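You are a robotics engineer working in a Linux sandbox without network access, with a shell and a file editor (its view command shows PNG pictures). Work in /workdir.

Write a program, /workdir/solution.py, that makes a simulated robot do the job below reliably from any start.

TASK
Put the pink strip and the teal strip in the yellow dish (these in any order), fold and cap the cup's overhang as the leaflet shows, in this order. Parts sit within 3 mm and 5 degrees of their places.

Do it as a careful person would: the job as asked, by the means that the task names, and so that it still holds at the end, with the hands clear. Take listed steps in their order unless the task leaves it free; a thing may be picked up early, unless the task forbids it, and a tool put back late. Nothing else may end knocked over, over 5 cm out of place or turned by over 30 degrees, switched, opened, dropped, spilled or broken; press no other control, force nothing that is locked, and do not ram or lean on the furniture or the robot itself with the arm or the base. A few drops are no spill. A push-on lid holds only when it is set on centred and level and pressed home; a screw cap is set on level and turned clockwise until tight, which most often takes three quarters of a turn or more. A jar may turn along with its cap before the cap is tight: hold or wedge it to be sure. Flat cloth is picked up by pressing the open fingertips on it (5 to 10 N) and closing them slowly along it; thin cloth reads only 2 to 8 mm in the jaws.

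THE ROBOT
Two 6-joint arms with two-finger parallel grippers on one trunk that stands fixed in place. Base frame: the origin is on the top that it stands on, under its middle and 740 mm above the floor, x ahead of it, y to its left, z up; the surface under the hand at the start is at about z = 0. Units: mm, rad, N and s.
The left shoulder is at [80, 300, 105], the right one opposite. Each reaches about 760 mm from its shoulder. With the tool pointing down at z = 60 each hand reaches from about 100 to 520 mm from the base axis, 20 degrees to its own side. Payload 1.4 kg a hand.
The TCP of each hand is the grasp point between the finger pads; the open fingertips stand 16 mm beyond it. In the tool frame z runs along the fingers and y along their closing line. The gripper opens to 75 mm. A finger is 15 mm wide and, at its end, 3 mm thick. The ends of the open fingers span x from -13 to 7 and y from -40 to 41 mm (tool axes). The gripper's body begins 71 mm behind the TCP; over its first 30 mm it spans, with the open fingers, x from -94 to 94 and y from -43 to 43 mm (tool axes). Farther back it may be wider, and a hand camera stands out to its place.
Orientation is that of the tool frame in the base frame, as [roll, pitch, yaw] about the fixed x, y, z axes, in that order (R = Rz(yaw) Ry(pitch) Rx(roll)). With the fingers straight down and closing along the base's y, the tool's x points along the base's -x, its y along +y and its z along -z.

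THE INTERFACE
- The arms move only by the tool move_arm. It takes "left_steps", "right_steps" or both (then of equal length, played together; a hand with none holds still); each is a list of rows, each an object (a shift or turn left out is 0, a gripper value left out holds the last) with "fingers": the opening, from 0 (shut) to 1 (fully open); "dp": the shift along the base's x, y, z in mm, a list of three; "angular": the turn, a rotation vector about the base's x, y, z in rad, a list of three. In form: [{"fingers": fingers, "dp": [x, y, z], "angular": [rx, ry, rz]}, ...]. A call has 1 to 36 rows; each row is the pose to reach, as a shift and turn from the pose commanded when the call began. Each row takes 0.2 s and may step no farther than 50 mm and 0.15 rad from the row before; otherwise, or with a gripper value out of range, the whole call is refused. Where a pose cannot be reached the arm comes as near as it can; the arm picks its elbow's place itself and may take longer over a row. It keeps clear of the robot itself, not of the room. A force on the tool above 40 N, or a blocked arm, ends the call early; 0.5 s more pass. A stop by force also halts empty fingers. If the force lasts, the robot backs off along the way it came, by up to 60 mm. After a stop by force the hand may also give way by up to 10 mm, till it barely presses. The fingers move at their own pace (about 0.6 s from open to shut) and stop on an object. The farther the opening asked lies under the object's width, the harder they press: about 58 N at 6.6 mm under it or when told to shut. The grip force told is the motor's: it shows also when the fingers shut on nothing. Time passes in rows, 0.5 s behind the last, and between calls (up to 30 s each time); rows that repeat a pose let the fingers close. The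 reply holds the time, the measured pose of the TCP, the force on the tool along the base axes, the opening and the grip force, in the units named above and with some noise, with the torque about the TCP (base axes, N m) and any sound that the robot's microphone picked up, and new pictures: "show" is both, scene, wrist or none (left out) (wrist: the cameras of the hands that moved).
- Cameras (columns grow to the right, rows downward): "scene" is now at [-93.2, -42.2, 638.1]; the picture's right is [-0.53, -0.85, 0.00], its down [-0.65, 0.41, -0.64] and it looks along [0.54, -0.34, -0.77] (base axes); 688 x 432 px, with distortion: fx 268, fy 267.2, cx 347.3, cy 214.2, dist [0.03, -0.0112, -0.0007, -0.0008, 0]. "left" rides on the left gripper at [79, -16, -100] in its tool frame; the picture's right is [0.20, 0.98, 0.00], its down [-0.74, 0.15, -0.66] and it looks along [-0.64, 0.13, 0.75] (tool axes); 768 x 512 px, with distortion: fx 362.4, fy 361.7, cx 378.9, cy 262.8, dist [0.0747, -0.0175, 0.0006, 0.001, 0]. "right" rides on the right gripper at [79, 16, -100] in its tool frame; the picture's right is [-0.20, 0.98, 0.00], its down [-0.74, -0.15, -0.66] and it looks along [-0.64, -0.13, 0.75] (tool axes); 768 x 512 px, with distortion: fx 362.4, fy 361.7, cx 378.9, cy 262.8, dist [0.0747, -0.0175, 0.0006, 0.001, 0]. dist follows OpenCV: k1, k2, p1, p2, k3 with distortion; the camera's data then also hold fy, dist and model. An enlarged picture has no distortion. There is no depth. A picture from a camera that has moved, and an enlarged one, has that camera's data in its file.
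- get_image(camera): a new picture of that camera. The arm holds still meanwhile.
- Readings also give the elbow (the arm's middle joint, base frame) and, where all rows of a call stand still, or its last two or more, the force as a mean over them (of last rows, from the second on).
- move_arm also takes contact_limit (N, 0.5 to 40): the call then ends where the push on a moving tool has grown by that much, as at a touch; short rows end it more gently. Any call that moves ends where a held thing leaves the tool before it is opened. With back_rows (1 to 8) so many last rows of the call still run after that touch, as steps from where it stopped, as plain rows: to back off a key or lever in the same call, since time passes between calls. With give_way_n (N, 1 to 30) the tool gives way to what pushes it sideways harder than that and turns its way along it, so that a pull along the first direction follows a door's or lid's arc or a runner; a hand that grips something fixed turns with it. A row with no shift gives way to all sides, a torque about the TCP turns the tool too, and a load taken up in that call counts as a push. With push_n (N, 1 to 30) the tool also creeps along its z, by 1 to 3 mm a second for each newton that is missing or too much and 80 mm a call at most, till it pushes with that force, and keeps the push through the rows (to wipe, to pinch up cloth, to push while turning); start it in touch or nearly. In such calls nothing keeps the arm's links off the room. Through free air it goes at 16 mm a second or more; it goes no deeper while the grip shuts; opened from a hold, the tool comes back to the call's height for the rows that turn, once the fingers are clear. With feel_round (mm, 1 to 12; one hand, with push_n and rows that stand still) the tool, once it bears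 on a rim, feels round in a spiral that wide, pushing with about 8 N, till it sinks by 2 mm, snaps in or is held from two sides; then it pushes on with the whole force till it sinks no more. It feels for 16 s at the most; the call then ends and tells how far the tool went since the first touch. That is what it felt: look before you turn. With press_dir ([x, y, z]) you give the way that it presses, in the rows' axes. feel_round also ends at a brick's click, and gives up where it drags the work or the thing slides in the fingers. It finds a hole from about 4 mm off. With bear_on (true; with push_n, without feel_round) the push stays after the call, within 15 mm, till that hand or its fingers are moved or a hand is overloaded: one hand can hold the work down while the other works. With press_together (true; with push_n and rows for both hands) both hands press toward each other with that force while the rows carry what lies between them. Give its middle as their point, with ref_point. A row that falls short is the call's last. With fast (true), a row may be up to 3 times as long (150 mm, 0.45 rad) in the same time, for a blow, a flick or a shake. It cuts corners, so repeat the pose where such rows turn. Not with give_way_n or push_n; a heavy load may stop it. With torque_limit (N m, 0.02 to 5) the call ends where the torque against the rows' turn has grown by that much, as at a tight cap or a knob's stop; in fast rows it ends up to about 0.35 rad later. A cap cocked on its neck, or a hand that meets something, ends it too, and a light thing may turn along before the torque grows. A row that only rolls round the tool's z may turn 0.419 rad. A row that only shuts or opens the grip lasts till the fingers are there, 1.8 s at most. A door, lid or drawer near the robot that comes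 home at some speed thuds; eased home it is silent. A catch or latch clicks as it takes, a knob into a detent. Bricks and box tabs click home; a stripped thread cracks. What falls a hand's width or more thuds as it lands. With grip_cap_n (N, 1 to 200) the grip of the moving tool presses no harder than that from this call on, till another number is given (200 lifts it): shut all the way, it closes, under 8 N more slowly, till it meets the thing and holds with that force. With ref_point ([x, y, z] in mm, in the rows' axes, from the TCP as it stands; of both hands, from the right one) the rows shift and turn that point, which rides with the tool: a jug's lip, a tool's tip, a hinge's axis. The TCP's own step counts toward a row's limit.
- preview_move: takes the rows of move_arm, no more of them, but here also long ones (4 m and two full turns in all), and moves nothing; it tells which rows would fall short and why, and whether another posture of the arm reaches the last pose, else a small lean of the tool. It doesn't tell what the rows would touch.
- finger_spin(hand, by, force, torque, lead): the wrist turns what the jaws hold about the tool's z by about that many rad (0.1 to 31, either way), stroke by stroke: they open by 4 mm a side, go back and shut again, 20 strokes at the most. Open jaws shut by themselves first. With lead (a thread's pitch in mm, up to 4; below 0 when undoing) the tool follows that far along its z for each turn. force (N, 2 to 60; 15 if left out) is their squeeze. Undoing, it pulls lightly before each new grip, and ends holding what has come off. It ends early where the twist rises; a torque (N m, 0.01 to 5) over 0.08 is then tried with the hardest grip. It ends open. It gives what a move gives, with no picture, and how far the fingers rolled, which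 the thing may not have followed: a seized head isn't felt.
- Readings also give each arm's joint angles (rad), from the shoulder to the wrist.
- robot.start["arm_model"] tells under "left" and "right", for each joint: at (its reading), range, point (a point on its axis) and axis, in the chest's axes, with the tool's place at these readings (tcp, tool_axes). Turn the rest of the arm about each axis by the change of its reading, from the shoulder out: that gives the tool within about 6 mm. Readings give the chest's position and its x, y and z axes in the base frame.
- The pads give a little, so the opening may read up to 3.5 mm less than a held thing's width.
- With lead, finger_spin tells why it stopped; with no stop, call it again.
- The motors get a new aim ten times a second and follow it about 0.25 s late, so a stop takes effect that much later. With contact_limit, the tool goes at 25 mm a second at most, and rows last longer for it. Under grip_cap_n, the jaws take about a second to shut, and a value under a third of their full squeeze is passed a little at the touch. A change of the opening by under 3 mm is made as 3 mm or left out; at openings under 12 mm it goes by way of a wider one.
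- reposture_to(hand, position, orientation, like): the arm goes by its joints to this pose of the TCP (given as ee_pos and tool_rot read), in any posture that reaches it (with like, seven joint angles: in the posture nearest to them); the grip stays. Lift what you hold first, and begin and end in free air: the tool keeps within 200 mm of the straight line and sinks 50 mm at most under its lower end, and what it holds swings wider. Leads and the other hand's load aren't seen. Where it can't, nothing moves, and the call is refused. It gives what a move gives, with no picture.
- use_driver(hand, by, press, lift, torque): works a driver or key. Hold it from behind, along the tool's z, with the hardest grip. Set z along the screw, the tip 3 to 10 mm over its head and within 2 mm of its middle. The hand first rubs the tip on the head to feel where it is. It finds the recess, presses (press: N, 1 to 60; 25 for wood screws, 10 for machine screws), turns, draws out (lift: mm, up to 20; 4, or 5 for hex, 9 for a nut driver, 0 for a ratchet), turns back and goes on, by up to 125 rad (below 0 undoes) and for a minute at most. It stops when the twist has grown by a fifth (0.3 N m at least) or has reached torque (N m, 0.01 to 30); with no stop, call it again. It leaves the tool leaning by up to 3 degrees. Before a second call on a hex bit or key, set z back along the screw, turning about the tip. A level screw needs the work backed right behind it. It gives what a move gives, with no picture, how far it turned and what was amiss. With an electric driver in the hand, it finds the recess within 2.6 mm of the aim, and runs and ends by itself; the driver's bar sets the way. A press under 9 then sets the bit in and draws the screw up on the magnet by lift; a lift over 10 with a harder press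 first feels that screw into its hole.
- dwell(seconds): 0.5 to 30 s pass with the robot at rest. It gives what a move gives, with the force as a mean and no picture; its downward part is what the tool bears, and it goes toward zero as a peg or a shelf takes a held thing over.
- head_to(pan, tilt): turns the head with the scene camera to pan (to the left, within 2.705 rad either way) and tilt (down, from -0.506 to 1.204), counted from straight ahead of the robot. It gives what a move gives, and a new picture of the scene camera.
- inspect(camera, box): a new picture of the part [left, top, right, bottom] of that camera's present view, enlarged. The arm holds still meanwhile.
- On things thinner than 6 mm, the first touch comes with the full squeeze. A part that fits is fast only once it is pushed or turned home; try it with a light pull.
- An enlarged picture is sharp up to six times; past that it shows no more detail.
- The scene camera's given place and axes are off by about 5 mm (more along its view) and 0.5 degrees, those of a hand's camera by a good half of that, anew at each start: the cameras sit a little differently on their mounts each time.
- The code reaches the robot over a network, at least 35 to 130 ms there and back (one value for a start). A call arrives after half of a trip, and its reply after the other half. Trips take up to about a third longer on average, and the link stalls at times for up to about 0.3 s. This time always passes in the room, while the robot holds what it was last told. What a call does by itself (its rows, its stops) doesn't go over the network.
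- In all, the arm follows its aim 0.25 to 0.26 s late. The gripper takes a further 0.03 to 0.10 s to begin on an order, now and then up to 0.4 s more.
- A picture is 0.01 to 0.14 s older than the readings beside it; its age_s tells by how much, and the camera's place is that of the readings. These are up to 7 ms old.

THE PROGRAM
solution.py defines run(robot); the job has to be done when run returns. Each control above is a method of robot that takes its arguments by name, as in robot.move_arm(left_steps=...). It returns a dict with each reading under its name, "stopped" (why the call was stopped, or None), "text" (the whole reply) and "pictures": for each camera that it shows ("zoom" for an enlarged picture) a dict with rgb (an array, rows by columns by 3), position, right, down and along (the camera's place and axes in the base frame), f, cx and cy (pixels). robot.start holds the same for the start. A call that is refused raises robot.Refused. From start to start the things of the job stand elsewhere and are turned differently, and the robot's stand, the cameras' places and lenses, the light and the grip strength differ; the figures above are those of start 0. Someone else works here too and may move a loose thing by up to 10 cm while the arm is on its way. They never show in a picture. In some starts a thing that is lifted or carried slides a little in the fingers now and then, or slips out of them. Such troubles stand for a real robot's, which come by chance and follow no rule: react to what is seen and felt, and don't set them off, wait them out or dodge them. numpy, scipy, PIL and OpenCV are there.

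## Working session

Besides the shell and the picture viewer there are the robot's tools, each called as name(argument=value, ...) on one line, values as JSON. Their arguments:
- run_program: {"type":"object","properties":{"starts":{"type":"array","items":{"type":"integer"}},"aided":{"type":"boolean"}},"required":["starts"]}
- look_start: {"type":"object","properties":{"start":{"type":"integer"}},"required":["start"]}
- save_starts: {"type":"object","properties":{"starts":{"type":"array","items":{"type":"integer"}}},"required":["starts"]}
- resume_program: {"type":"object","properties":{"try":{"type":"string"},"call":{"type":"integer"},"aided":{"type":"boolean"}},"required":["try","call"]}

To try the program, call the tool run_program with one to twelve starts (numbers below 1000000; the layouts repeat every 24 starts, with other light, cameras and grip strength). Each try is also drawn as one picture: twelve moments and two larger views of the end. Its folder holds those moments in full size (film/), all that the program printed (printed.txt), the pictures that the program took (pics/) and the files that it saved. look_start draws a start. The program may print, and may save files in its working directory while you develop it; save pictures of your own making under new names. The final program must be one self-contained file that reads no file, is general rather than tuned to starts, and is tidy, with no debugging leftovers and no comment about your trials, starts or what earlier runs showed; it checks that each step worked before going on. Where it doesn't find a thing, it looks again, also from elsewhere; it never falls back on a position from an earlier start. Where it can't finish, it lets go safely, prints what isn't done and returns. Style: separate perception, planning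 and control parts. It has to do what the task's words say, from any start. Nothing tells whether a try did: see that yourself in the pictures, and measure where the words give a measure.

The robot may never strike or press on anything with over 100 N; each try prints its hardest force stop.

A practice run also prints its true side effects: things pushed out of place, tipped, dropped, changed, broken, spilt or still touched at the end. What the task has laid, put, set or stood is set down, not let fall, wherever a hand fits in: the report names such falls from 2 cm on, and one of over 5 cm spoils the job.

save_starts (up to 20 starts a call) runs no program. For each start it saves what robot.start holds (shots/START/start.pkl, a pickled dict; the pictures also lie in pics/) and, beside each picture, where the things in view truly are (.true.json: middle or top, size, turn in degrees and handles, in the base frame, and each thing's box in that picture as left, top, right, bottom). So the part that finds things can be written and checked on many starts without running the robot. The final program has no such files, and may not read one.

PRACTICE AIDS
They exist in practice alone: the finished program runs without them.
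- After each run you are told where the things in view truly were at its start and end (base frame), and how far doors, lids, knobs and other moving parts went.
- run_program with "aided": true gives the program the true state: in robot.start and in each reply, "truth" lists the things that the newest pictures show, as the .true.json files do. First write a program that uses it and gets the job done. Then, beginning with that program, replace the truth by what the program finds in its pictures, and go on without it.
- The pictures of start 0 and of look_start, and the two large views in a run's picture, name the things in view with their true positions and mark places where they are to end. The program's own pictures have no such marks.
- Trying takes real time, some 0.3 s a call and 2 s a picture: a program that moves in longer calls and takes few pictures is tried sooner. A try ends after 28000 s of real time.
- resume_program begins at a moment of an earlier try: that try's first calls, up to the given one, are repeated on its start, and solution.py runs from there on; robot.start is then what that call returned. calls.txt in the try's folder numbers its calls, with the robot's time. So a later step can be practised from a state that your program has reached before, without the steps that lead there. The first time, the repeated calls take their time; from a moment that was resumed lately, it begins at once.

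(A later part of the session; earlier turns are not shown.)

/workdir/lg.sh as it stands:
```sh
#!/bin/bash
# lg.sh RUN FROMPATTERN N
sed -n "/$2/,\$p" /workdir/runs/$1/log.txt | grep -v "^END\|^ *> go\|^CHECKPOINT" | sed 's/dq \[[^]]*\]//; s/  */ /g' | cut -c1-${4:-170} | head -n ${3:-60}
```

run_program(starts=[9,8,20,17,12,13,3,54,58,62], aided=true)

```text
start 9: the program ran to its end; ended at 382 s after 158 calls; force stops 0; side effects: none; picture: runs/035_start9/film.png
truly, at the start (base frame, mm): pink strip middle [217.0, -169.0, 84.0], turned -8.0 degrees; dish top [742.0, -128.0, 12.0], turned -5.0 degrees; teal strip middle [226.0, -138.0, 82.0], turned -175.0 degrees; purple cup peg middle [477.0, -128.0, 91.0], turned -64.0 degrees; slim cup middle [215.0, -156.0, 50.0], turned -91.0 degrees; gold foot cap middle [804.0, -291.0, 14.0], turned -38.0 degrees; fifth vinyl tab middle [302.0, -167.0, 73.0], turned to -4.0 degrees (shut 90.0, open 0.0); fourth vinyl tab middle [303.0, -148.0, 73.0], turned to -4.0 degrees (shut 90.0, open 0.0); eighth vinyl tab middle [302.0, -167.0, 27.0], turned to -4.0 degrees (shut 90.0, open 0.0); first vinyl tab middle [303.0, -148.0, 27.0], turned to -4.0 degrees (shut 90.0, open 0.0); leaflet middle [530.0, 131.0, 133.0], turned -1.0 degrees; wooden cup rest middle [220.0, -156.0, 23.0], turned -1.0 degrees; small pine board middle [738.0, -174.0, 4.0], turned -5.0 degrees; yellow dish middle [742.0, -128.0, 23.0], turned -5.0 degrees
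truly, at the end (base frame, mm): pink strip middle [696.0, -116.0, 15.0], turned -57.0 degrees; dish top [702.0, -115.0, 12.0], turned -16.0 degrees; teal strip middle [653.0, -112.0, 15.0], turned 114.0 degrees; purple cup peg middle [477.0, -128.0, 91.0], turned -64.0 degrees; slim cup middle [477.0, -128.0, 113.0], turned -72.0 degrees; gold foot cap middle [476.0, -128.0, 196.0], turned -27.0 degrees; leaflet middle [530.0, 131.0, 133.0], turned -1.0 degrees; small pine board middle [688.0, -158.0, 4.0], turned -16.0 degrees; yellow dish middle [702.0, -115.0, 23.0], turned -16.0 degrees; wooden cup rest middle [220.0, -156.0, 23.0], turned -1.0 degrees
truly, parts that move: fifth vinyl tab turns from 90 (shut) to 0 (open) degrees: -4 at the start, -4 to 90 on the way, 90 at the end; fourth vinyl tab turns from 90 (shut) to 0 (open) degrees: -4 at the start, -4 to 90 on the way, 90 at the end; eighth vinyl tab turns from 90 (shut) to 0 (open) degrees: -4 at the start, -4 to 90 on the way, 90 at the end; first vinyl tab turns from 90 (shut) to 0 (open) degrees: -4 at the start, -4 to 90 on the way, 90 at the end; sixth vinyl tab turns from 90 (shut) to 0 (open) degrees: -4 at the start, -4 to 90 on the way, 90 at the end; third vinyl tab turns from 90 (shut) to 0 (open) degrees: -4 at the start, -4 to 90 on the way, 90 at the end; seventh vinyl tab turns from 90 (shut) to 0 (open) degrees: -4 at the start, -4 to 90 on the way, 89.8 at the end; second vinyl tab turns from 90 (shut) to 0 (open) degrees: -4 at the start, -4 to 90 on the way, 90 at the end
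done

start 8: the program ran to its end; ended at 498 s after 182 calls; force stops 1, the hardest at 40 N; side effects: none; picture: runs/035_start8/film.png
truly, at the start (base frame, mm): pink strip middle [291.0, -223.0, 84.0], turned 8.0 degrees; dish top [773.0, -134.0, 12.0], turned -2.0 degrees; teal strip middle [290.0, -191.0, 82.0], turned -159.0 degrees; purple cup peg middle [526.0, -152.0, 91.0], turned -42.0 degrees; slim cup middle [285.0, -211.0, 50.0], turned -75.0 degrees; gold foot cap middle [804.0, -261.0, 14.0], turned -18.0 degrees; sixth vinyl tab middle [376.0, -211.0, 60.0], turned to -4.0 degrees (shut 90.0, open 0.0); fifth vinyl tab middle [372.0, -198.0, 73.0], turned to -4.0 degrees (shut 90.0, open 0.0); seventh vinyl tab middle [376.0, -211.0, 41.0], turned to -4.0 degrees (shut 90.0, open 0.0); fourth vinyl tab middle [367.0, -179.0, 73.0], turned to -4.0 degrees (shut 90.0, open 0.0); third vinyl tab middle [364.0, -166.0, 60.0], turned to -4.0 degrees (shut 90.0, open 0.0); leaflet middle [437.0, 141.0, 133.0], turned -3.0 degrees; wooden cup rest middle [290.0, -209.0, 23.0], turned 15.0 degrees; small pine board middle [771.0, -180.0, 4.0], turned -2.0 degrees; yellow dish middle [773.0, -134.0, 23.0], turned -2.0 degrees
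truly, at the end (base frame, mm): pink strip middle [748.0, -96.0, 15.0], turned 43.0 degrees; dish top [781.0, -111.0, 12.0], turned -7.0 degrees; teal strip middle [746.0, -108.0, 28.0], turned 118.0 degrees; purple cup peg middle [526.0, -152.0, 91.0], turned -42.0 degrees; slim cup middle [527.0, -152.0, 113.0], turned -71.0 degrees; gold foot cap middle [802.0, -241.0, 14.0], turned -23.0 degrees; leaflet middle [437.0, 141.0, 133.0], turned -3.0 degrees; small pine board middle [777.0, -156.0, 4.0], turned -7.0 degrees; yellow dish middle [781.0, -111.0, 23.0], turned -7.0 degrees; wooden cup rest middle [290.0, -210.0, 23.0], turned 15.0 degrees
truly, parts that move: sixth vinyl tab turns from 90 (shut) to 0 (open) degrees: -4 at the start, -4 to 90 on the way, 90 at the end; fifth vinyl tab turns from 90 (shut) to 0 (open) degrees: -4 at the start, -4 to 90 on the way, 90 at the end; seventh vinyl tab turns from 90 (shut) to 0 (open) degrees: -4 at the start, -4 to 90 on the way, 90 at the end; fourth vinyl tab turns from 90 (shut) to 0 (open) degrees: -4 at the start, -4 to 90 on the way, 90 at the end; third vinyl tab turns from 90 (shut) to 0 (open) degrees: -4 at the start, -4 to 90 on the way, 90 at the end; second vinyl tab turns from 90 (shut) to 0 (open) degrees: -4 at the start, -4 to 90 on the way, 90 at the end; eighth vinyl tab turns from 90 (shut) to 0 (open) degrees: -4 at the start, -4 to 90 on the way, 90 at the end; first vinyl tab turns from 90 (shut) to 0 (open) degrees: -4 at the start, -4 to 90 on the way, 90 at the end
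Not done: the cap could not be put in its place

start 20: the program ran to its end; ended at 452 s after 189 calls; force stops 0; side effects: none; picture: runs/035_start20/film.png
truly, at the start (base frame, mm): pink strip middle [266.0, -182.0, 84.0], turned 15.0 degrees; dish top [788.0, -146.0, 12.0], turned -11.0 degrees; teal strip middle [262.0, -150.0, 82.0], turned -152.0 degrees; purple cup peg middle [523.0, -107.0, 91.0], turned 67.0 degrees; slim cup middle [259.0, -171.0, 50.0], turned -68.0 degrees; gold foot cap middle [816.0, -275.0, 14.0], turned 150.0 degrees; fifth vinyl tab middle [345.0, -147.0, 73.0], turned to -4.0 degrees (shut 90.0, open 0.0); fourth vinyl tab middle [337.0, -129.0, 73.0], turned to -4.0 degrees (shut 90.0, open 0.0); wooden cup rest middle [264.0, -169.0, 23.0], turned 22.0 degrees; leaflet middle [461.0, 144.0, 133.0], turned -10.0 degrees; small pine board middle [779.0, -191.0, 4.0], turned -11.0 degrees; yellow dish middle [788.0, -146.0, 23.0], turned -11.0 degrees
truly, at the end (base frame, mm): pink strip middle [735.0, -114.0, 15.0], turned -60.0 degrees; dish top [728.0, -119.0, 12.0], turned -31.0 degrees; teal strip middle [693.0, -101.0, 23.0], turned 96.0 degrees; purple cup peg middle [523.0, -107.0, 91.0], turned 67.0 degrees; slim cup middle [524.0, -107.0, 113.0], turned -67.0 degrees; gold foot cap middle [524.0, -107.0, 196.0], turned 161.0 degrees; wooden cup rest middle [264.0, -168.0, 23.0], turned 22.0 degrees; leaflet middle [461.0, 144.0, 133.0], turned -10.0 degrees
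truly, parts that move: fifth vinyl tab turns from 90 (shut) to 0 (open) degrees: -4 at the start, -4 to 90 on the way, 90 at the end; fourth vinyl tab turns from 90 (shut) to 0 (open) degrees: -4 at the start, -4 to 90 on the way, 90 at the end; sixth vinyl tab turns from 90 (shut) to 0 (open) degrees: -4 at the start, -4 to 90 on the way, 89.7 at the end; third vinyl tab turns from 90 (shut) to 0 (open) degrees: -4 at the start, -4 to 90 on the way, 90 at the end; seventh vinyl tab turns from 90 (shut) to 0 (open) degrees: -4 at the start, -4 to 90 on the way, 90 at the end; second vinyl tab turns from 90 (shut) to 0 (open) degrees: -4 at the start, -4 to 90 on the way, 90 at the end; eighth vinyl tab turns from 90 (shut) to 0 (open) degrees: -4 at the start, -4 to 90 on the way, 90 at the end; first vinyl tab turns from 90 (shut) to 0 (open) degrees: -4 at the start, -4 to 90 on the way, 90 at the end
Not done: the cap could not be put in its place

start 17: the program ran to its end; ended at 564 s after 210 calls; force stops 0; side effects: none; picture: runs/035_start17/film.png
truly, at the start (base frame, mm): pink strip middle [214.0, -159.0, 84.0], turned -33.0 degrees; dish top [686.0, -109.0, 12.0], turned 1.0 degrees; teal strip middle [234.0, -135.0, 82.0], turned 161.0 degrees; purple cup peg middle [478.0, -127.0, 91.0], turned -56.0 degrees; slim cup middle [217.0, -146.0, 50.0], turned -116.0 degrees; gold foot cap middle [780.0, -254.0, 13.0], turned 178.0 degrees; fourth vinyl tab middle [300.0, -176.0, 73.0], turned to -4.0 degrees (shut 90.0, open 0.0); first vinyl tab middle [300.0, -176.0, 27.0], turned to -4.0 degrees (shut 90.0, open 0.0); leaflet middle [464.0, 115.0, 133.0], turned -2.0 degrees; wooden cup rest middle [222.0, -149.0,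 23.0], turned -26.0 degrees; small pine board middle [687.0, -155.0, 4.0], turned 1.0 degrees; yellow dish middle [686.0, -109.0, 23.0], turned 1.0 degrees
truly, at the end (base frame, mm): pink strip middle [685.0, -86.0, 15.0], turned -16.0 degrees; dish top [675.0, -104.0, 12.0], turned -11.0 degrees; teal strip middle [658.0, -104.0, 25.0], turned 31.0 degrees; purple cup peg middle [478.0, -127.0, 91.0], turned -56.0 degrees; slim cup middle [479.0, -127.0, 113.0], turned -66.0 degrees; gold foot cap middle [758.0, -271.0, 11.0], turned -162.0 degrees; sixth vinyl tab middle [480.0, -147.0, 196.0], turned to 90.0 degrees (shut 90.0, open 0.0); fifth vinyl tab middle [465.0, -141.0, 196.0], turned to 90.0 degrees (shut 90.0, open 0.0); seventh vinyl tab middle [494.0, -140.0, 196.0], turned to 90.0 degrees (shut 90.0, open 0.0); fourth vinyl tab middle [459.0, -127.0, 196.0], turned to 90.0 degrees (shut 90.0, open 0.0); eighth vinyl tab middle [499.0, -126.0, 196.0], turned to 90.0 degrees (shut 90.0, open 0.0); third vinyl tab middle [464.0, -113.0, 196.0], turned to 90.0 degrees (shut 90.0, open 0.0); first vinyl tab middle [493.0, -112.0, 196.0], turned to 90.0 degrees (shut 90.0, open 0.0); second vinyl tab middle [478.0, -106.0, 196.0], turned to 90.0 degrees (shut 90.0, open 0.0); leaflet middle [464.0, 115.0, 133.0], turned -2.0 degrees; small pine board middle [667.0, -150.0, 4.0], turned -12.0 degrees
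truly, parts that move: fourth vinyl tab turns from 90 (shut) to 0 (open) degrees: -4 at the start, -4 to 90 on the way, 90 at the end; first vinyl tab turns from 90 (shut) to 0 (open) degrees: -4 at the start, -4 to 90 on the way, 90 at the end; fifth vinyl tab turns from 90 (shut) to 0 (open) degrees: -4 at the start, -4 to 90 on the way, 90 at the end; third vinyl tab turns from 90 (shut) to 0 (open) degrees: -4 at the start, -4 to 90 on the way, 90 at the end; sixth vinyl tab turns from 90 (shut) to 0 (open) degrees: -4 at the start, -4 to 90 on the way, 90 at the end; seventh vinyl tab turns from 90 (shut) to 0 (open) degrees: -4 at the start, -4 to 90 on the way, 90 at the end; second vinyl tab turns from 90 (shut) to 0 (open) degrees: -4 at the start, -4 to 90 on the way, 90 at the end; eighth vinyl tab turns from 90 (shut) to 0 (open) degrees: -4 at the start, -4 to 90 on the way, 90 at the end
Not done: the cap could not be put in its place

start 12: the program ran to its end; ended at 298 s after 133 calls; force stops 0; side effects: none; picture: runs/035_start12/film.png
truly, at the start (base frame, mm): pink strip middle [266.0, -208.0, 84.0], turned -20.0 degrees; dish top [675.0, -120.0, 12.0], turned 12.0 degrees; teal strip middle [281.0, -179.0, 82.0], turned 174.0 degrees; purple cup peg middle [475.0, -161.0, 91.0], turned -93.0 degrees; slim cup middle [267.0, -195.0, 50.0], turned -103.0 degrees; gold foot cap middle [755.0, -275.0, 14.0], turned 90.0 degrees; fifth vinyl tab middle [350.0, -224.0, 73.0], turned to -4.0 degrees (shut 90.0, open 0.0); sixth vinyl tab middle [347.0, -237.0, 60.0], turned to -4.0 degrees (shut 90.0, open 0.0); fourth vinyl tab middle [354.0, -205.0, 73.0], turned to -4.0 degrees (shut 90.0, open 0.0); seventh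 vinyl tab middle [347.0, -237.0, 41.0], turned to -4.0 degrees (shut 90.0, open 0.0); third vinyl tab middle [357.0, -192.0, 60.0], turned to -4.0 degrees (shut 90.0, open 0.0); eighth vinyl tab middle [350.0, -224.0, 27.0], turned to -4.0 degrees (shut 90.0, open 0.0); second vinyl tab middle [357.0, -192.0, 41.0], turned to -4.0 degrees (shut 90.0, open 0.0); first vinyl tab middle [354.0, -205.0, 27.0], turned to -4.0 degrees (shut 90.0, open 0.0); wooden cup rest middle [272.0, -196.0, 23.0], turned -13.0 degrees; leaflet middle [585.0, 144.0, 133.0], turned -15.0 degrees
truly, at the end (base frame, mm): pink strip middle [693.0, -102.0, 15.0], turned -27.0 degrees; dish top [675.0, -120.0, 12.0], turned 12.0 degrees; teal strip middle [660.0, -121.0, 26.0], turned 49.0 degrees; purple cup peg middle [475.0, -161.0, 91.0], turned -93.0 degrees; slim cup middle [476.0, -161.0, 113.0], turned -70.0 degrees; gold foot cap middle [476.0, -161.0, 195.0], turned 119.0 degrees; leaflet middle [585.0, 144.0, 133.0], turned -15.0 degrees; yellow dish middle [675.0, -120.0, 23.0], turned 12.0 degrees; wooden cup rest middle [272.0, -196.0, 23.0], turned -13.0 degrees; small pine board middle [684.0, -165.0, 4.0], turned 12.0 degrees
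truly, parts that move: fifth vinyl tab turns from 90 (shut) to 0 (open) degrees: -4 at the start, -4 to 90 on the way, 90 at the end; sixth vinyl tab turns from 90 (shut) to 0 (open) degrees: -4 at the start, -4 to 90 on the way, 90 at the end; fourth vinyl tab turns from 90 (shut) to 0 (open) degrees: -4 at the start, -4 to 90 on the way, 90 at the end; seventh vinyl tab turns from 90 (shut) to 0 (open) degrees: -4 at the start, -4 to 90 on the way, 90 at the end; third vinyl tab turns from 90 (shut) to 0 (open) degrees: -4 at the start, -4 to 90 on the way, 90 at the end; eighth vinyl tab turns from 90 (shut) to 0 (open) degrees: -4 at the start, -4 to 90 on the way, 90 at the end; second vinyl tab turns from 90 (shut) to 0 (open) degrees: -4 at the start, -4 to 90 on the way, 90 at the end; first vinyl tab turns from 90 (shut) to 0 (open) degrees: -4 at the start, -4 to 90 on the way, 90 at the end
done

start 13: the program ran to its end; ended at 344 s after 135 calls; force stops 0; side effects: af cup is still touched; picture: runs/035_start13/film.png
truly, at the start (base frame, mm): pink strip middle [249.0, -161.0, 84.0], turned -13.0 degrees; dish top [722.0, -145.0, 12.0], turned -4.0 degrees; teal strip middle [260.0, -131.0, 82.0], turned -180.0 degrees; purple cup peg middle [488.0, -66.0, 91.0], turned 22.0 degrees; slim cup middle [248.0, -148.0, 50.0], turned -96.0 degrees; gold foot cap middle [764.0, -277.0, 14.0], turned 22.0 degrees; sixth vinyl tab middle [333.0, -180.0, 60.0], turned to -4.0 degrees (shut 90.0, open 0.0); fifth vinyl tab middle [334.0, -167.0, 73.0], turned to -4.0 degrees (shut 90.0, open 0.0); fourth vinyl tab middle [336.0, -147.0, 73.0], turned to -4.0 degrees (shut 90.0, open 0.0); first vinyl tab middle [336.0, -147.0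, 27.0], turned to -4.0 degrees (shut 90.0, open 0.0); wooden cup rest middle [253.0, -148.0, 23.0], turned -6.0 degrees; leaflet middle [585.0, 150.0, 133.0], turned -4.0 degrees; small pine board middle [719.0, -191.0, 4.0], turned -4.0 degrees; yellow dish middle [722.0, -145.0, 23.0], turned -4.0 degrees
truly, at the end (base frame, mm): pink strip middle [717.0, -149.0, 15.0], turned -37.0 degrees; dish top [721.0, -144.0, 12.0], turned -4.0 degrees; teal strip middle [689.0, -140.0, 25.0], turned 131.0 degrees; purple cup peg middle [486.0, -66.0, 91.0], turned 24.0 degrees; slim cup middle [486.0, -69.0, 265.0], turned -71.0 degrees; gold foot cap middle [764.0, -277.0, 14.0], turned 22.0 degrees; first vinyl tab middle [507.0, -51.0, 352.0], turned to -4.0 degrees (shut 90.0, open 0.0); second vinyl tab middle [489.0, -43.0, 352.0], turned to -4.0 degrees (shut 90.0, open 0.0); third vinyl tab middle [471.0, -49.0, 353.0], turned to -4.0 degrees (shut 90.0, open 0.0); fourth vinyl tab middle [463.0, -67.0, 353.0], turned to -4.0 degrees (shut 90.0, open 0.0); fifth vinyl tab middle [469.0, -85.0, 353.0], turned to -4.0 degrees (shut 90.0, open 0.0); leaflet middle [585.0, 150.0, 133.0], turned -4.0 degrees; yellow dish middle [721.0, -144.0, 23.0], turned -4.0 degrees; small pine board middle [719.0, -191.0, 4.0], turned -4.0 degrees; wooden cup rest middle [255.0, -148.0, 23.0], turned -6.0 degrees
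truly, parts that move: sixth vinyl tab turns from 90 (shut) to 0 (open) degrees: -4 at the start, -4 to -4 on the way, -4 at the end; fifth vinyl tab turns from 90 (shut) to 0 (open) degrees: -4 at the start, -4 to -4 on the way, -4 at the end; fourth vinyl tab turns from 90 (shut) to 0 (open) degrees: -4 at the start, -4 to -4 on the way, -4 at the end; first vinyl tab turns from 90 (shut) to 0 (open) degrees: -4 at the start, -4 to -4 on the way, -4 at the end; third vinyl tab turns from 90 (shut) to 0 (open) degrees: -4 at the start, -4 to -4 on the way, -4 at the end; seventh vinyl tab turns from 90 (shut) to 0 (open) degrees: -4 at the start, -4 to -4 on the way, -4 at the end; second vinyl tab turns from 90 (shut) to 0 (open) degrees: -4 at the start, -4 to -4 on the way, -4 at the end
Not done: the cup could not be put in its place

start 3: the program ran to its end; ended at 312 s after 137 calls; force stops 0; side effects: none; picture: runs/035_start3/film.png
truly, at the start (base frame, mm): pink strip middle [226.0, -212.0, 84.0], turned -3.0 degrees; dish top [749.0, -147.0, 12.0], turned -23.0 degrees; teal strip middle [232.0, -180.0, 82.0], turned -169.0 degrees; purple cup peg middle [471.0, -140.0, 91.0], turned 114.0 degrees; slim cup middle [223.0, -199.0, 50.0], turned -86.0 degrees; gold foot cap middle [749.0, -289.0, 14.0], turned -146.0 degrees; sixth vinyl tab middle [312.0, -216.0, 60.0], turned to -4.0 degrees (shut 90.0, open 0.0); fifth vinyl tab middle [311.0, -203.0, 73.0], turned to -4.0 degrees (shut 90.0, open 0.0); seventh vinyl tab middle [312.0, -216.0, 41.0], turned to -4.0 degrees (shut 90.0, open 0.0); fourth vinyl tab middle [310.0, -184.0, 73.0], turned to -4.0 degrees (shut 90.0, open 0.0); leaflet middle [391.0, 144.0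, 133.0], turned 14.0 degrees; wooden cup rest middle [228.0, -199.0, 23.0], turned 4.0 degrees; small pine board middle [731.0, -189.0, 4.0], turned -23.0 degrees; yellow dish middle [749.0, -147.0, 23.0], turned -23.0 degrees
truly, at the end (base frame, mm): pink strip middle [738.0, -183.0, 15.0], turned -31.0 degrees; dish top [749.0, -147.0, 12.0], turned -23.0 degrees; teal strip middle [723.0, -133.0, 26.0], turned 112.0 degrees; purple cup peg middle [471.0, -140.0, 91.0], turned 114.0 degrees; slim cup middle [472.0, -140.0, 113.0], turned -68.0 degrees; gold foot cap middle [749.0, -289.0, 14.0], turned -146.0 degrees; seventh vinyl tab middle [486.0, -154.0, 196.0], turned to 90.0 degrees (shut 90.0, open 0.0); sixth vinyl tab middle [471.0, -160.0, 196.0], turned to 90.0 degrees (shut 90.0, open 0.0); eighth vinyl tab middle [492.0, -140.0, 196.0], turned to 90.0 degrees (shut 90.0, open 0.0); fifth vinyl tab middle [457.0, -154.0, 196.0], turned to 90.0 degrees (shut 90.0, open 0.0); first vinyl tab middle [486.0, -125.0, 196.0], turned to 90.0 degrees (shut 90.0, open 0.0); fourth vinyl tab middle [451.0, -139.0, 196.0], turned to 90.0 degrees (shut 90.0, open 0.0); second vinyl tab middle [472.0, -119.0, 196.0], turned to 90.0 degrees (shut 90.0, open 0.0); third vinyl tab middle [457.0, -125.0, 196.0], turned to 90.0 degrees (shut 90.0, open 0.0); leaflet middle [391.0, 144.0, 133.0], turned 14.0 degrees; small pine board middle [731.0, -189.0, 4.0], turned -23.0 degrees
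truly, parts that move: sixth vinyl tab turns from 90 (shut) to 0 (open) degrees: -4 at the start, -4 to 90 on the way, 90 at the end; fifth vinyl tab turns from 90 (shut) to 0 (open) degrees: -4 at the start, -4 to 90 on the way, 90 at the end; seventh vinyl tab turns from 90 (shut) to 0 (open) degrees: -4 at the start, -4 to 90 on the way, 90 at the end; fourth vinyl tab turns from 90 (shut) to 0 (open) degrees: -4 at the start, -4 to 90 on the way, 90 at the end; third vinyl tab turns from 90 (shut) to 0 (open) degrees: -4 at the start, -4 to 90 on the way, 90 at the end; second vinyl tab turns from 90 (shut) to 0 (open) degrees: -4 at the start, -4 to 90 on the way, 90 at the end; first vinyl tab turns from 90 (shut) to 0 (open) degrees: -4 at the start, -4 to 90 on the way, 90 at the end; eighth vinyl tab turns from 90 (shut) to 0 (open) degrees: -4 at the start, -4 to 90 on the way, 90 at the end
Not done: the cap could not be put in its place

start 54: the program ran to its end; ended at 313 s after 134 calls; force stops 0; side effects: none; picture: runs/035_start54/film.png
truly, at the start (base frame, mm): pink strip middle [226.0, -161.0, 84.0], turned -17.0 degrees; dish top [700.0, -131.0, 12.0], turned 4.0 degrees; teal strip middle [239.0, -132.0, 82.0], turned 176.0 degrees; purple cup peg middle [490.0, -149.0, 91.0], turned -178.0 degrees; slim cup middle [226.0, -148.0, 50.0], turned -101.0 degrees; gold foot cap middle [640.0, -290.0, 14.0], turned -32.0 degrees; sixth vinyl tab middle [308.0, -187.0, 60.0], turned to -4.0 degrees (shut 90.0, open 0.0); fifth vinyl tab middle [310.0, -174.0, 73.0], turned to -4.0 degrees (shut 90.0, open 0.0); fourth vinyl tab middle [314.0, -155.0, 73.0], turned to -4.0 degrees (shut 90.0, open 0.0); eighth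 vinyl tab middle [310.0, -174.0, 27.0], turned to -4.0 degrees (shut 90.0, open 0.0); first vinyl tab middle [314.0, -155.0, 27.0], turned to -4.0 degrees (shut 90.0, open 0.0); wooden cup rest middle [231.0, -149.0, 23.0], turned -11.0 degrees; leaflet middle [537.0, 171.0, 133.0], turned -19.0 degrees; small pine board middle [703.0, -176.0, 4.0], turned 4.0 degrees; yellow dish middle [700.0, -131.0, 23.0], turned 4.0 degrees
truly, at the end (base frame, mm): pink strip middle [708.0, -132.0, 15.0], turned -29.0 degrees; dish top [700.0, -131.0, 12.0], turned 4.0 degrees; teal strip middle [693.0, -130.0, 26.0], turned 42.0 degrees; purple cup peg middle [490.0, -149.0, 91.0], turned -178.0 degrees; slim cup middle [491.0, -149.0, 113.0], turned -69.0 degrees; gold foot cap middle [491.0, -149.0, 195.0], turned -10.0 degrees; yellow dish middle [700.0, -131.0, 23.0], turned 4.0 degrees; small pine board middle [703.0, -176.0, 4.0], turned 4.0 degrees; leaflet middle [537.0, 171.0, 133.0], turned -19.0 degrees; wooden cup rest middle [231.0, -149.0, 23.0], turned -11.0 degrees
truly, parts that move: sixth vinyl tab turns from 90 (shut) to 0 (open) degrees: -4 at the start, -4 to 90 on the way, 90 at the end; fifth vinyl tab turns from 90 (shut) to 0 (open) degrees: -4 at the start, -4 to 90 on the way, 90 at the end; fourth vinyl tab turns from 90 (shut) to 0 (open) degrees: -4 at the start, -4 to 90 on the way, 90 at the end; eighth vinyl tab turns from 90 (shut) to 0 (open) degrees: -4 at the start, -4 to 90 on the way, 90 at the end; first vinyl tab turns from 90 (shut) to 0 (open) degrees: -4 at the start, -4 to 90 on the way, 90 at the end; third vinyl tab turns from 90 (shut) to 0 (open) degrees: -4 at the start, -4 to 90 on the way, 90 at the end; seventh vinyl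 tab turns from 90 (shut) to 0 (open) degrees: -4 at the start, -4 to 90 on the way, 90 at the end; second vinyl tab turns from 90 (shut) to 0 (open) degrees: -4 at the start, -4 to 90 on the way, 90 at the end
done

start 58: the program ran to its end; ended at 322 s after 134 calls; force stops 0; side effects: none; picture: runs/035_start58/film.png
truly, at the start (base frame, mm): pink strip middle [191.0, -161.0, 84.0], turned -15.0 degrees; dish top [655.0, -109.0, 12.0], turned 8.0 degrees; teal strip middle [203.0, -132.0, 82.0], turned 178.0 degrees; purple cup peg middle [428.0, -164.0, 91.0], turned -148.0 degrees; slim cup middle [190.0, -148.0, 50.0], turned -98.0 degrees; gold foot cap middle [616.0, -254.0, 14.0], turned 37.0 degrees; leaflet middle [391.0, 138.0, 133.0], turned 8.0 degrees; fifth vinyl tab middle [276.0, -170.0, 73.0], turned to -4.0 degrees (shut 90.0, open 0.0); fourth vinyl tab middle [279.0, -151.0, 73.0], turned to -4.0 degrees (shut 90.0, open 0.0); wooden cup rest middle [196.0, -149.0, 23.0], turned -8.0 degrees; small pine board middle [661.0, -155.0, 4.0], turned 8.0 degrees; yellow dish middle [655.0, -109.0, 23.0], turned 8.0 degrees
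truly, at the end (base frame, mm): pink strip middle [658.0, -87.0, 15.0], turned 2.0 degrees; dish top [655.0, -109.0, 12.0], turned 8.0 degrees; teal strip middle [640.0, -110.0, 25.0], turned 41.0 degrees; purple cup peg middle [428.0, -164.0, 91.0], turned -148.0 degrees; slim cup middle [428.0, -163.0, 113.0], turned -69.0 degrees; gold foot cap middle [428.0, -163.0, 195.0], turned 53.0 degrees; leaflet middle [391.0, 138.0, 133.0], turned 8.0 degrees; yellow dish middle [655.0, -109.0, 23.0], turned 8.0 degrees; small pine board middle [661.0, -155.0, 4.0], turned 8.0 degrees; wooden cup rest middle [195.0, -149.0, 23.0], turned -8.0 degrees
truly, parts that move: fifth vinyl tab turns from 90 (shut) to 0 (open) degrees: -4 at the start, -4 to 90 on the way, 90 at the end; fourth vinyl tab turns from 90 (shut) to 0 (open) degrees: -4 at the start, -4 to 90 on the way, 90 at the end; sixth vinyl tab turns from 90 (shut) to 0 (open) degrees: -4 at the start, -4 to 90 on the way, 90 at the end; third vinyl tab turns from 90 (shut) to 0 (open) degrees: -4 at the start, -4 to 90 on the way, 90 at the end; seventh vinyl tab turns from 90 (shut) to 0 (open) degrees: -4 at the start, -4 to 90 on the way, 90 at the end; second vinyl tab turns from 90 (shut) to 0 (open) degrees: -4 at the start, -4 to 90 on the way, 90 at the end; eighth vinyl tab turns from 90 (shut) to 0 (open) degrees: -4 at the start, -4 to 90 on the way, 90 at the end; first vinyl tab turns from 90 (shut) to 0 (open) degrees: -4 at the start, -4 to 90 on the way, 90 at the end
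done

start 62: the program ran to its end; ended at 103 s after 45 calls; force stops 0; side effects: none; picture: runs/035_start62/film.png
truly, at the start (base frame, mm): pink strip middle [206.0, -190.0, 84.0], turned -19.0 degrees; dish top [750.0, -134.0, 12.0], turned -22.0 degrees; teal strip middle [220.0, -162.0, 82.0], turned 175.0 degrees; purple cup peg middle [470.0, -142.0, 91.0], turned -60.0 degrees; slim cup middle [206.0, -177.0, 50.0], turned -102.0 degrees; gold foot cap middle [650.0, -227.0, 14.0], turned -7.0 degrees; fifth vinyl tab middle [290.0, -205.0, 73.0], turned to -4.0 degrees (shut 90.0, open 0.0); fourth vinyl tab middle [294.0, -186.0, 73.0], turned to -4.0 degrees (shut 90.0, open 0.0); first vinyl tab middle [294.0, -186.0, 27.0], turned to -4.0 degrees (shut 90.0, open 0.0); leaflet middle [508.0, 162.0, 133.0], turned 8.0 degrees; wooden cup rest middle [211.0, -178.0, 23.0], turned -12.0 degrees; small pine board middle [733.0, -176.0, 4.0], turned -22.0 degrees; yellow dish middle [750.0, -134.0, 23.0], turned -22.0 degrees
truly, at the end (base frame, mm): pink strip middle [206.0, -190.0, 84.0], turned -19.0 degrees; dish top [750.0, -134.0, 12.0], turned -22.0 degrees; purple cup peg middle [470.0, -142.0, 91.0], turned -60.0 degrees; slim cup middle [206.0, -177.0, 50.0], turned -102.0 degrees; gold foot cap middle [650.0, -227.0, 14.0], turned -7.0 degrees; leaflet middle [508.0, 162.0, 133.0], turned 8.0 degrees; yellow dish middle [750.0, -134.0, 23.0], turned -22.0 degrees; small pine board middle [733.0, -176.0, 4.0], turned -22.0 degrees; fifth vinyl tab middle [290.0, -205.0, 73.0], turned to -4.0 degrees (shut 90.0, open 0.0); first vinyl tab middle [294.0, -186.0, 27.0], turned to -4.0 degrees (shut 90.0,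 open 0.0); eighth vinyl tab middle [290.0, -205.0, 27.0], turned to -4.0 degrees (shut 90.0, open 0.0)
truly, parts that move: fifth vinyl tab turns from 90 (shut) to 0 (open) degrees: -4 at the start, -4 to -4 on the way, -4 at the end; fourth vinyl tab turns from 90 (shut) to 0 (open) degrees: -4 at the start, -4 to -4 on the way, -4 at the end; first vinyl tab turns from 90 (shut) to 0 (open) degrees: -4 at the start, -4 to -4 on the way, -4 at the end; third vinyl tab turns from 90 (shut) to 0 (open) degrees: -4 at the start, -4 to -4 on the way, -4 at the end; sixth vinyl tab turns from 90 (shut) to 0 (open) degrees: -4 at the start, -4 to -4 on the way, -4 at the end; seventh vinyl tab turns from 90 (shut) to 0 (open) degrees: -4 at the start, -4 to -4 on the way, -4 at the end; eighth vinyl tab turns from 90 (shut) to 0 (open) degrees: -4 at the start, -4 to -4 on the way, -4 at the end; second vinyl tab turns from 90 (shut) to 0 (open) degrees: -4 at the start, -4 to -4 on the way, -4 at the end
Not done: the rest is nowhere to be seen
```

```bash
cd /workdir && ./lg.sh 035_start9 "> pick_cap" 90 150
```

```text
 > pick_cap cap
 > examine cap 240
 #105 t258 r31 p [ 726.8 -266.7 99.8] w 0.0/44 F [-5. 0. -1.] off [-0.4 -0.4 -0.6] 
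 pic 41 #106 cap(2.2,0.3)[ 7. -0. -1.] 
 > draw_board 60.0
 > find_board
 #107 t262 r14 p [ 534. -231.2 210. ] w 0.0/44 F [ 5. -1. 1.] off [ 0.4 -0.2 -1.4] 
 pic 42 #108 dish(1.3,0.1)[ 5. -1.] cap(1.4,0.2)[ 7. -0. -1.] board(new)[ 7. -1.] 
 > come_to_board 24.0
 #109 t266 r16 p [ 670.1 -283.5 53.6] w 24.0/0 F [ 9. -0. 1.] off [-0.2 0.2 -0.1] 
 pic 43 #110 cap(1.6,0.2)[ 7. -0. -1.] 
 #111 t270 r10 p [ 669.4 -283.2 23.9] w 24.0/0 F [-1. -1. 1.] off [0. 0.4 1.6] 
 #112 t278 r36 p [ 660. -279.6 15.1] w 23.8/0 F [ 4. -4. 14.] off [ 45.7 -10.3 30.1] 
 #113 t285 r35 p [ 586.1 -245.6 14.8] w 24.1/1 F [ 3. -3. 11.] off [49.9 -3.6 27.8] 
 #114 t289 r15 p [ 585.3 -244.7 48.8] w 24.0/0 F [ 5. -0. 1.] off [-1.2 0.3 -1.6] 
 > take cap 72.0 25
 < take False
 < pick_cap False
 > pick_cap cap
 > examine cap 240
 #115 t295 r25 p [ 671.1 -248. 100.2] w 24.0/0 F [-4. -1. -0.] off [ 0.1 -0. 0.7] 
 pic 44 #116 cap(20.3,0.6)[ 8. -1. -1.] 
 > draw_board 13.418668116048707
 > find_board
 #117 t299 r13 p [ 502.2 -223.4 209.8] w 24.0/0 F [ 1. -0. -1.] off [ 1.5 -0.1 -1.2] 
 pic 45 #118 dish(2.8,9.1)[ 6. -2.] cap(1.9,0.9)[ 9. -1. -1.] board(new)[ 8. -2.] 
 > come_to_board 24.0
 #119 t303 r15 p [ 611.8 -260.2 53.2] w 24.0/0 F [ 0. -0. 0.] off [-0.8 -0.3 0.9] 
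 pic 46 #120 cap(3.2,0.9)[ 9. -0. -1.] 
 #121 t307 r10 p [ 611. -260.3 21.4] w 24.0/0 F [-0. 1. 0.] off [-0.3 -0.3 1.1] 
 #122 t314 r36 p [ 601.7 -254.2 15.3] w 23.8/0 F [-1. -5. 13.] off [ 46.2 -11.1 27.2] 
 #123 t317 r8 p [ 589.4 -242.9 15.3] w 24.1/2 F [ 6. -4. 12.] off [49.2 -7.8 26.7] 
 #124 t320 r15 p [ 588.6 -242.3 48.2] w 24.0/0 F [ 0. -1. -0.] off [-1. 0.3 -2.2] 
 > take cap 72.0 25
 < take False
 < pick_cap False
 > pick_cap cap
 > examine cap 240
 #125 t324 r16 p [ 658. -300.6 101. ] w 24.0/0 F [ 1. -1. 0.] off [-0.3 -0.4 -0.2] 
 pic 47 #126 cap(7.8,1.8)[ 8. -2. -1.] 
 > take cap 72.0 25
 > reach cap 72.0
 #127 t330 r22 p [ 695.1 -287.2 46.3] w 71.8/0 F [-11. -1. 0.] off [-0.8 0.1 -0.9] 
 pic 48 #128 cap(3.8,0.8)[ 7. -2. -1.] 
 #129 t332 r2 p [ 695.4 -285.9 46.5] w 71.8/0 F [-11. 0. -1.] off [ 0.1 -0.1 0.5] 
 pic 49 #130 cap(0.9,0.1)[ 7. -2. -1.] 
 #131 t334 r5 p [ 712.5 -285. 33.7] w 71.8/0 F [-6. -1. -0.] off [-0.1 -0.5 1.3] 
 pic 50 #132 cap(0.7,0.2)[ 7. -1. -1.] 
 #133 t336 r4 p [ 726. -284.3 22.5] w 71.8/0 F [-6. 1. -0.] off [-0.5 0.1 0.5] 
 pic 51 #134 cap(1.9,0.4)[ 7. -2. -1.] 
 #135 t338 r4 p [ 725.9 -284.8 21. ] w 58.6/22 F [ 2. -0. 0.] off [-0.6 -0.4 -1. ] 
 #136 t340 r6 p [ 729.2 -284.4 56.9] w 58.6/23 F [ 0. 0. -1.] off [-0.8 0.1 -2.6] 
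 pic 52 #137 cap(0.4,2.9)[ 8. -2. -1.] 
 > put_cap cap
 #138 t347 r26 p [ 469.3 -132.5 223.6] w 58.6/22 F [3. 1. 2.] off [-0.2 -0.9 -2.1] 
 pic 53 #139 cap(0.1,0.0)[ 8. -0. -1.] cup(0.8,0.3)[ 8. -0. -0.] 
 #140 t349 r4 p [ 469.1 -132.5 214.3] w 58.6/23 F [2. 0. 1.] off [-0.7 -1. -1.6] 
 pic 54 #141 cap(0.1,0.0)[ 9. -0. -0.] cup(1.1,0.2)[ 8. -0. -0.] 
 #142 t352 r9 p [ 470.4 -133.2 201.1] w 58.6/22 F [1. 0. 0.] off [ 0.2 -0.7 -0.6] 
 #143 t354 r4 p [ 469.9 -133.3 200.7] w 74.5/0 F [2. 2. 1.] off [-0.3 -0.8 -1. ] 
 > back_off 50
 #144 t356 r6 p [ 434.4 -146.9 231.1] w 74.5/0 F [ 1. -0. 0.] off [ 0.8 0.6 -0.5] 
 > press_cap
 #145 t360 r16 p [ 475.6 -130.7 242.1] w 0.0/19 F [-7. -3. -7.] off [ 0.5 -0.5 0.1] 
 pic 55 #146 dish(3.4,2.3)[8. 0.] cap(1.0,0.5)[ 9. -1. -1.] cup(2.7,0.4)[ 9. -1. -0.] 
 #147 t363 r9 p [ 473.8 -130.4 216.4] w 0.0/19 F [3. 2. 3.] off [-0.6 0.3 0.2] 
 #148 t369 r26 p [ 475.1 -130.7 216.7] w 0.0/19 F [6. 3. 5.] off [ 0.2 -0.5 0.1] | heard: snap
 #149 t370 r4 p [ 475.3 -130. 241.3] w 0.0/19 F [-7. -2. -6.] off [ 0.1 0. -0.5] 
 pic 56 #150 dish(3.1,0.3)[ 9. -1.] cap(1.8,0.3)[ 9. -1. -0.] cup(2.1,0.3)[ 8. -1. -0.] 
> return_board
 > find_board
 #151 t374 r14 p [ 483. -231.4 208.3] w 0.0/19 F [-4. 1. -2.] off [-0.2 0. -0.2] 
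 pic 57 #152 dish(2.1,0.1)[ 7. -0.] cap(1.2,0.4)[ 8. -1. 0.] cup(1.1,0.2)[ 8. -1. -0.] board(new)[ 9. -0.] 
 > come_to_board 0
 > find_board
 #153 t377 r4 p [ 482.5 -231.3 207.8] w 0.0/19 F [ 3. -1. 2.] off [ 0.1 0.5 -1. ] 
 pic 58 #154 dish(0.6,0.1)[ 7. -1.] cap(0.4,0.1)[ 8. -1. 0.] cup(0.2,0.1)[ 7. -1. -0.] board(new)[ 9. -0.] 
 > come_to_board 0
 > find_board
 #155 t379 r4 p [ 481.7 -232.4 207.1] w 0.0/19 F [ 4. -1. 2.] off [-0.5 -0.3 -1.9] 
 pic 59 #156 dish(1.3,0.1)[ 7. -1.] cap(0.9,0.1)[ 8. -1. 0.] cup(0.9,0.1)[ 7. -1. -0.] board(new)[ 9. -0.] 
 > come_to_board 0
 > find_board
 #157 t381 r4 p [ 481.9 -233.8 208.3] w 0.0/18 F [3. 0. 1.] off [-0.4 -0.7 -1.2] 
 pic 60 #158 dish(0.3,0.1)[ 7. -1.] cap(0.2,0.1)[ 8. -1. 0.] cup(0.3,0.1)[ 7. -1. -0.] board(new)[ 9. -1.] 
 > come_to_board 0
DONE
```

```bash
cd /workdir && ./lg.sh 035_start8 "> pick_cap" 120 130
```

```text
 > pick_cap cap
 > examine cap 240
 #109 t256 r30 p [ 723.8 -239.5 109.7] w 0.0/46 F [-6. -0. -1.] off [-0.4 0.6 0.2] 
 pic 41 #110 cap(1.6,0.2)[-3. 5. -1.] 
 > draw_board 60.0
 > find_board
 #111 t260 r12 p [ 563.6 -235.4 214. ] w 0.0/46 F [-2. -0. -1.] off [-0.8 0.2 -1.1] 
 pic 42 #112 dish(0.9,0.2)[-6. 4.] cap(0.7,0.2)[-3. 4. -1.] board(new)[-4. 4.] 
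 > come_to_board 24.0
 #113 t265 r17 p [ 707.7 -292.8 59.8] w 24.1/0 F [-1. 0. 1.] off [0.9 0.6 0.9] 
 pic 43 #114 cap(3.9,0.4)[-3. 5. -1.] 
 #115 t268 r10 p [ 704.5 -291.5 27.6] w 24.1/0 F [-9. 0. -0.] off [-0.3 0.1 1. ] 
 #116 t276 r36 p [ 697.2 -287.8 19.5] w 24.1/0 F [-3. -4. 15.] off [45. -5.3 42.8] 
 #117 t284 r36 p [ 624.4 -261.9 17.4] w 24.1/1 F [10. -2. 9.] off [54.2 -5.9 38.2] 
 #118 t285 r4 p [ 618.9 -260.4 17.2] w 24.1/1 F [ 8. -2. 10.] off [55.7 -6.4 37.8] 
 #119 t289 r17 p [ 618.4 -259.6 50.7] w 24.1/0 F [-1. 1. -2.] off [-0.4 1.1 -1.5] 
 > take cap 72.0 25
 < take False
 < pick_cap False
 > pick_cap cap
 > examine cap 240
 #120 t293 r17 p [ 670.5 -267.6 107.1] w 24.1/0 F [-6. 2. -1.] off [ 1.1 -1.1 1.5] 
 pic 44 #121 cap(54.5,0.7)[-6. 4. -0.] 
 > draw_board 58.9516975297704
 > find_board
 #122 t297 r12 p [ 530.3 -228.6 211. ] w 24.1/0 F [ 4. -1. 1.] off [ 0.3 -1. -2.3] 
 pic 45 #123 cap(38.1,6.0)[40. 7. 5.] board(new)[ 39. -15.] MISSED {'dish'}
 > come_to_board 24.0
 > take cap 72.0 25
 < take False
 < pick_cap False
 > pick_cap cap
 > examine cap 240
 #124 t302 r15 p [ 736.8 -231.3 74.1] w 24.1/0 F [-4. -0. 0.] off [-1.8 -0.8 -1.5] 
 pic 46 #125 cap(40.6,6.4)[-1. 6. 4.] 
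 > draw_board 60.0
 > find_board
 #126 t307 r18 p [ 531.7 -224.4 212.3] w 24.1/0 F [-2. 1. -2.] off [ 2.2 2. -0. ] 
 pic 47 #127 cap(32.4,4.6)[37. 5. 8.] board(new)[ 39. -18.] MISSED {'dish'}
 > come_to_board 24.0
 > take cap 72.0 25
 < take False
 < pick_cap False
 > pick_cap cap
 > examine cap 240
 #128 t312 r15 p [ 732.6 -235.2 77.5] w 24.1/0 F [-1. 0. 2.] off [-2.1 0.1 0.3] 
 pic 48 #129 cap(37.4,5.4)[1. 6. 6.] 
 > draw_board 60.0
 > find_board
 #130 t317 r17 p [ 529.9 -227.8 208.7] w 24.1/0 F [ 3. -0. 1.] off [ 0.4 -0.1 -0.6] 
 pic 49 #131 cap(26.7,3.7)[32. 5. 10.] board(new)[ 39. -18.] MISSED {'dish', 'cup'}
 > come_to_board 24.0
 > take cap 72.0 25
 < take False
 < pick_cap False
 > pick_cap cap
 > examine cap 240
 #132 t323 r17 p [ 731.9 -235. 80.5] w 24.1/0 F [-2. 0. 2.] off [ 0.1 -0.5 0.4] 
 pic 50 #133 cap(33.2,5.3)[1. 6. 9.] 
 > draw_board 60.0
 > find_board
 #134 t328 r17 p [ 528.9 -227.1 207.3] w 24.1/0 F [ 3. -0. 1.] off [ 0.4 0.3 -0.7] 
 pic 51 #135 cap(24.2,4.0)[29. 5. 13.] board(new)[ 39. -18.] MISSED {'dish', 'cup'}
 > come_to_board 24.0
 > take cap 72.0 25
 < take False
 < pick_cap False
 > pick_cap cap
 > examine cap 240
 #136 t334 r17 p [ 727. -234.9 82.4] w 24.1/0 F [ 0. -1. 1.] off [-1.4 -0.3 0.2] 
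 pic 52 #137 cap(29.8,5.3)[ 2. 7. 11.] 
 > draw_board 60.0
 > find_board
 #138 t339 r17 p [ 531.2 -227. 206. ] w 24.1/0 F [ 3. -0. 1.] off [ 2.9 0.3 -1.2] 
 pic 53 #139 dish(43.9,1.9)[-4. 4.] cap(12.4,2.3)[-14. 5. 9.] cup(3.7,0.7)[-4. 3. 0.] 
 > search board
 #140 t343 r13 p [ 330.3 -172.9 273.5] w 24.1/0 F [ 2. -1. 1.] off [ 0.6 -0.4 -0.7] 
 pic 54 #141 dish(6.5,0.6) cap(8.0,1.0)[-11. 5. 6.] rest(2.7,0.5)[-5. 2.] cup(3.3,0.5)[-4. 3. 0.] 
 #142 t348 r15 p [ 133.3 -185.3 183.6] w 24.1/0 F [ 0. -0. 2.] off [ 0.4 -1. -0.9] 
 pic 55 #143 dish(6.3,0.6) cap(9.0,1.2)[-3. 4. 1.] rest(5.3,0.6)[-4. 2.] cup(5.4,0.5)[-3. 3. 0.] board(new) 
 > come_to_board 24.0
 #144 t362 r36 p [ 682.5 -276.4 119. ] w 24.1/0 F [-10. 1. -3.] off [-1.8 -0.1 0.8] 
 #145 t364 r5 p [ 705.5 -284.3 59.9] w 24.1/0 F [-5. 0. -1.] off [ 0.1 0.3 -0.3] 
 pic 56 #146 cap(3.1,0.8)[-3. 4. 1.] 
 #147 t367 r10 p [ 702.3 -283.4 27.3] w 24.1/0 F [ 1. -0. 1.] off [ 0.2 -0. 1. ] 
 #148 t375 r36 p [ 693.6 -277.8 18.8] w 24.1/0 F [-3. -4. 17.] off [44.7 -4.4 43. ] 
 #149 t383 r36 p [ 622.7 -250.9 17.5] w 24.1/0 F [10. -2. 9.] off [54.8 -6.1 39.1] 
 #150 t384 r4 p [ 616.3 -248.5 17.5] w 24.1/0 F [ 8. -3. 9.] off [55.4 -6. 38.9] 
 #151 t388 r17 p [ 615.1 -249.3 50.5] w 24.1/0 F [-0. -0. -1.] off [-0.3 -0.9 -2.6] 
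 > take cap 72.0 25
 < take False
 < pick_cap False
 > pick_cap cap
 > examine cap 240
 #152 t393 r19 p [ 667.6 -258.3 105.8] w 24.1/0 F [-10. 2. -1.] off [-0.2 0.2 -0.1] 
 pic 57 #153 cap(57.5,0.3)[-4. 3. 0.] 
 > draw_board 60.0
 > find_board
 #154 t397 r12 p [ 511.2 -235.2 184.5] w 24.1/0 F [ 3. -2. 0.] off [ 0.9 0.6 -1.4] 
 pic 58 #155 cap(4.7,0.7)[-5. 3. -1.] cup(2.3,0.9)[-3. 3. 0.] 
 > search board
 #156 t401 r13 p [ 330. -169.5 273.6] w 24.1/0 F [ 2. -1. 2.] off [-0.1 1.2 -0.8] 
 pic 59 #157 dish(40.5,1.3) cap(5.5,0.7)[-4. 5. 1.] rest(2.1,0.2)[-4. 2.] cup(2.1,0.2)[-3. 3. 0.] 
 #158 t405 r15 p [ 135. -184.4 184.4] w 24.1/0 F [1. 0. 1.] off [ 0.7 -0. -0.5] 
 pic 60 #159 dish(4.2,0.5) cap(3.1,0.2)[-3. 4. 0.] rest(4.2,0.4)[-4. 2.] cup(4.1,0.4)[-3. 3. 0.] board(new) 
 > come_to_board 24.0
 #160 t420 r36 p [ 684.3 -265.6 117.9] w 24.1/0 F [-10. 0. -2.] off [0.4 2.5 1.2] 
 #161 t422 r5 p [ 705.2 -273.2 59. ] w 24.1/0 F [-5. 1. -1.] off [0.3 2.3 0.3] 
 pic 61 #162 cap(3.1,0.4)[-3. 4. 0.] 
 #163 t425 r10 p [ 702.4 -276.7 27. ] w 24.1/0 F [1. 1. 2.] off [ 0.4 -0.5 0.8] 
 #164 t433 r36 p [ 694.4 -270.2 19. ] w 24.1/0 F [-5. -4. 17.] off [45.6 -3.7 43.7] 
 #165 t438 r36 p [ 651.6 -254.2 24.4] w 24.1/0 F [2. 0. 2.] off [ 84.7 -19.1 46.4] | stops so far: 1, the hardest at 40 N | stoppe
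 #166 t440 r7 p [ 644.2 -253.9 49.1] w 24.1/0 F [ 0. 0. -2.] off [ -7.4 0.3 -10.2] | stops so far: 1, the hardest at 40 N
 > take cap 72.0 25
 < take False
 < pick_cap False
 > pick_cap cap
 > examine cap 240
 #167 t445 r19 p [ 662.3 -252.2 97.4] w 24.1/0 F [ 3. -1. 2.] off [-7.4 -0.2 -7.5] | stops so far: 1, the hardest at 40 N
 pic 62 #168 cap(58.6,0.2)[-4. 3. 0.] 
```

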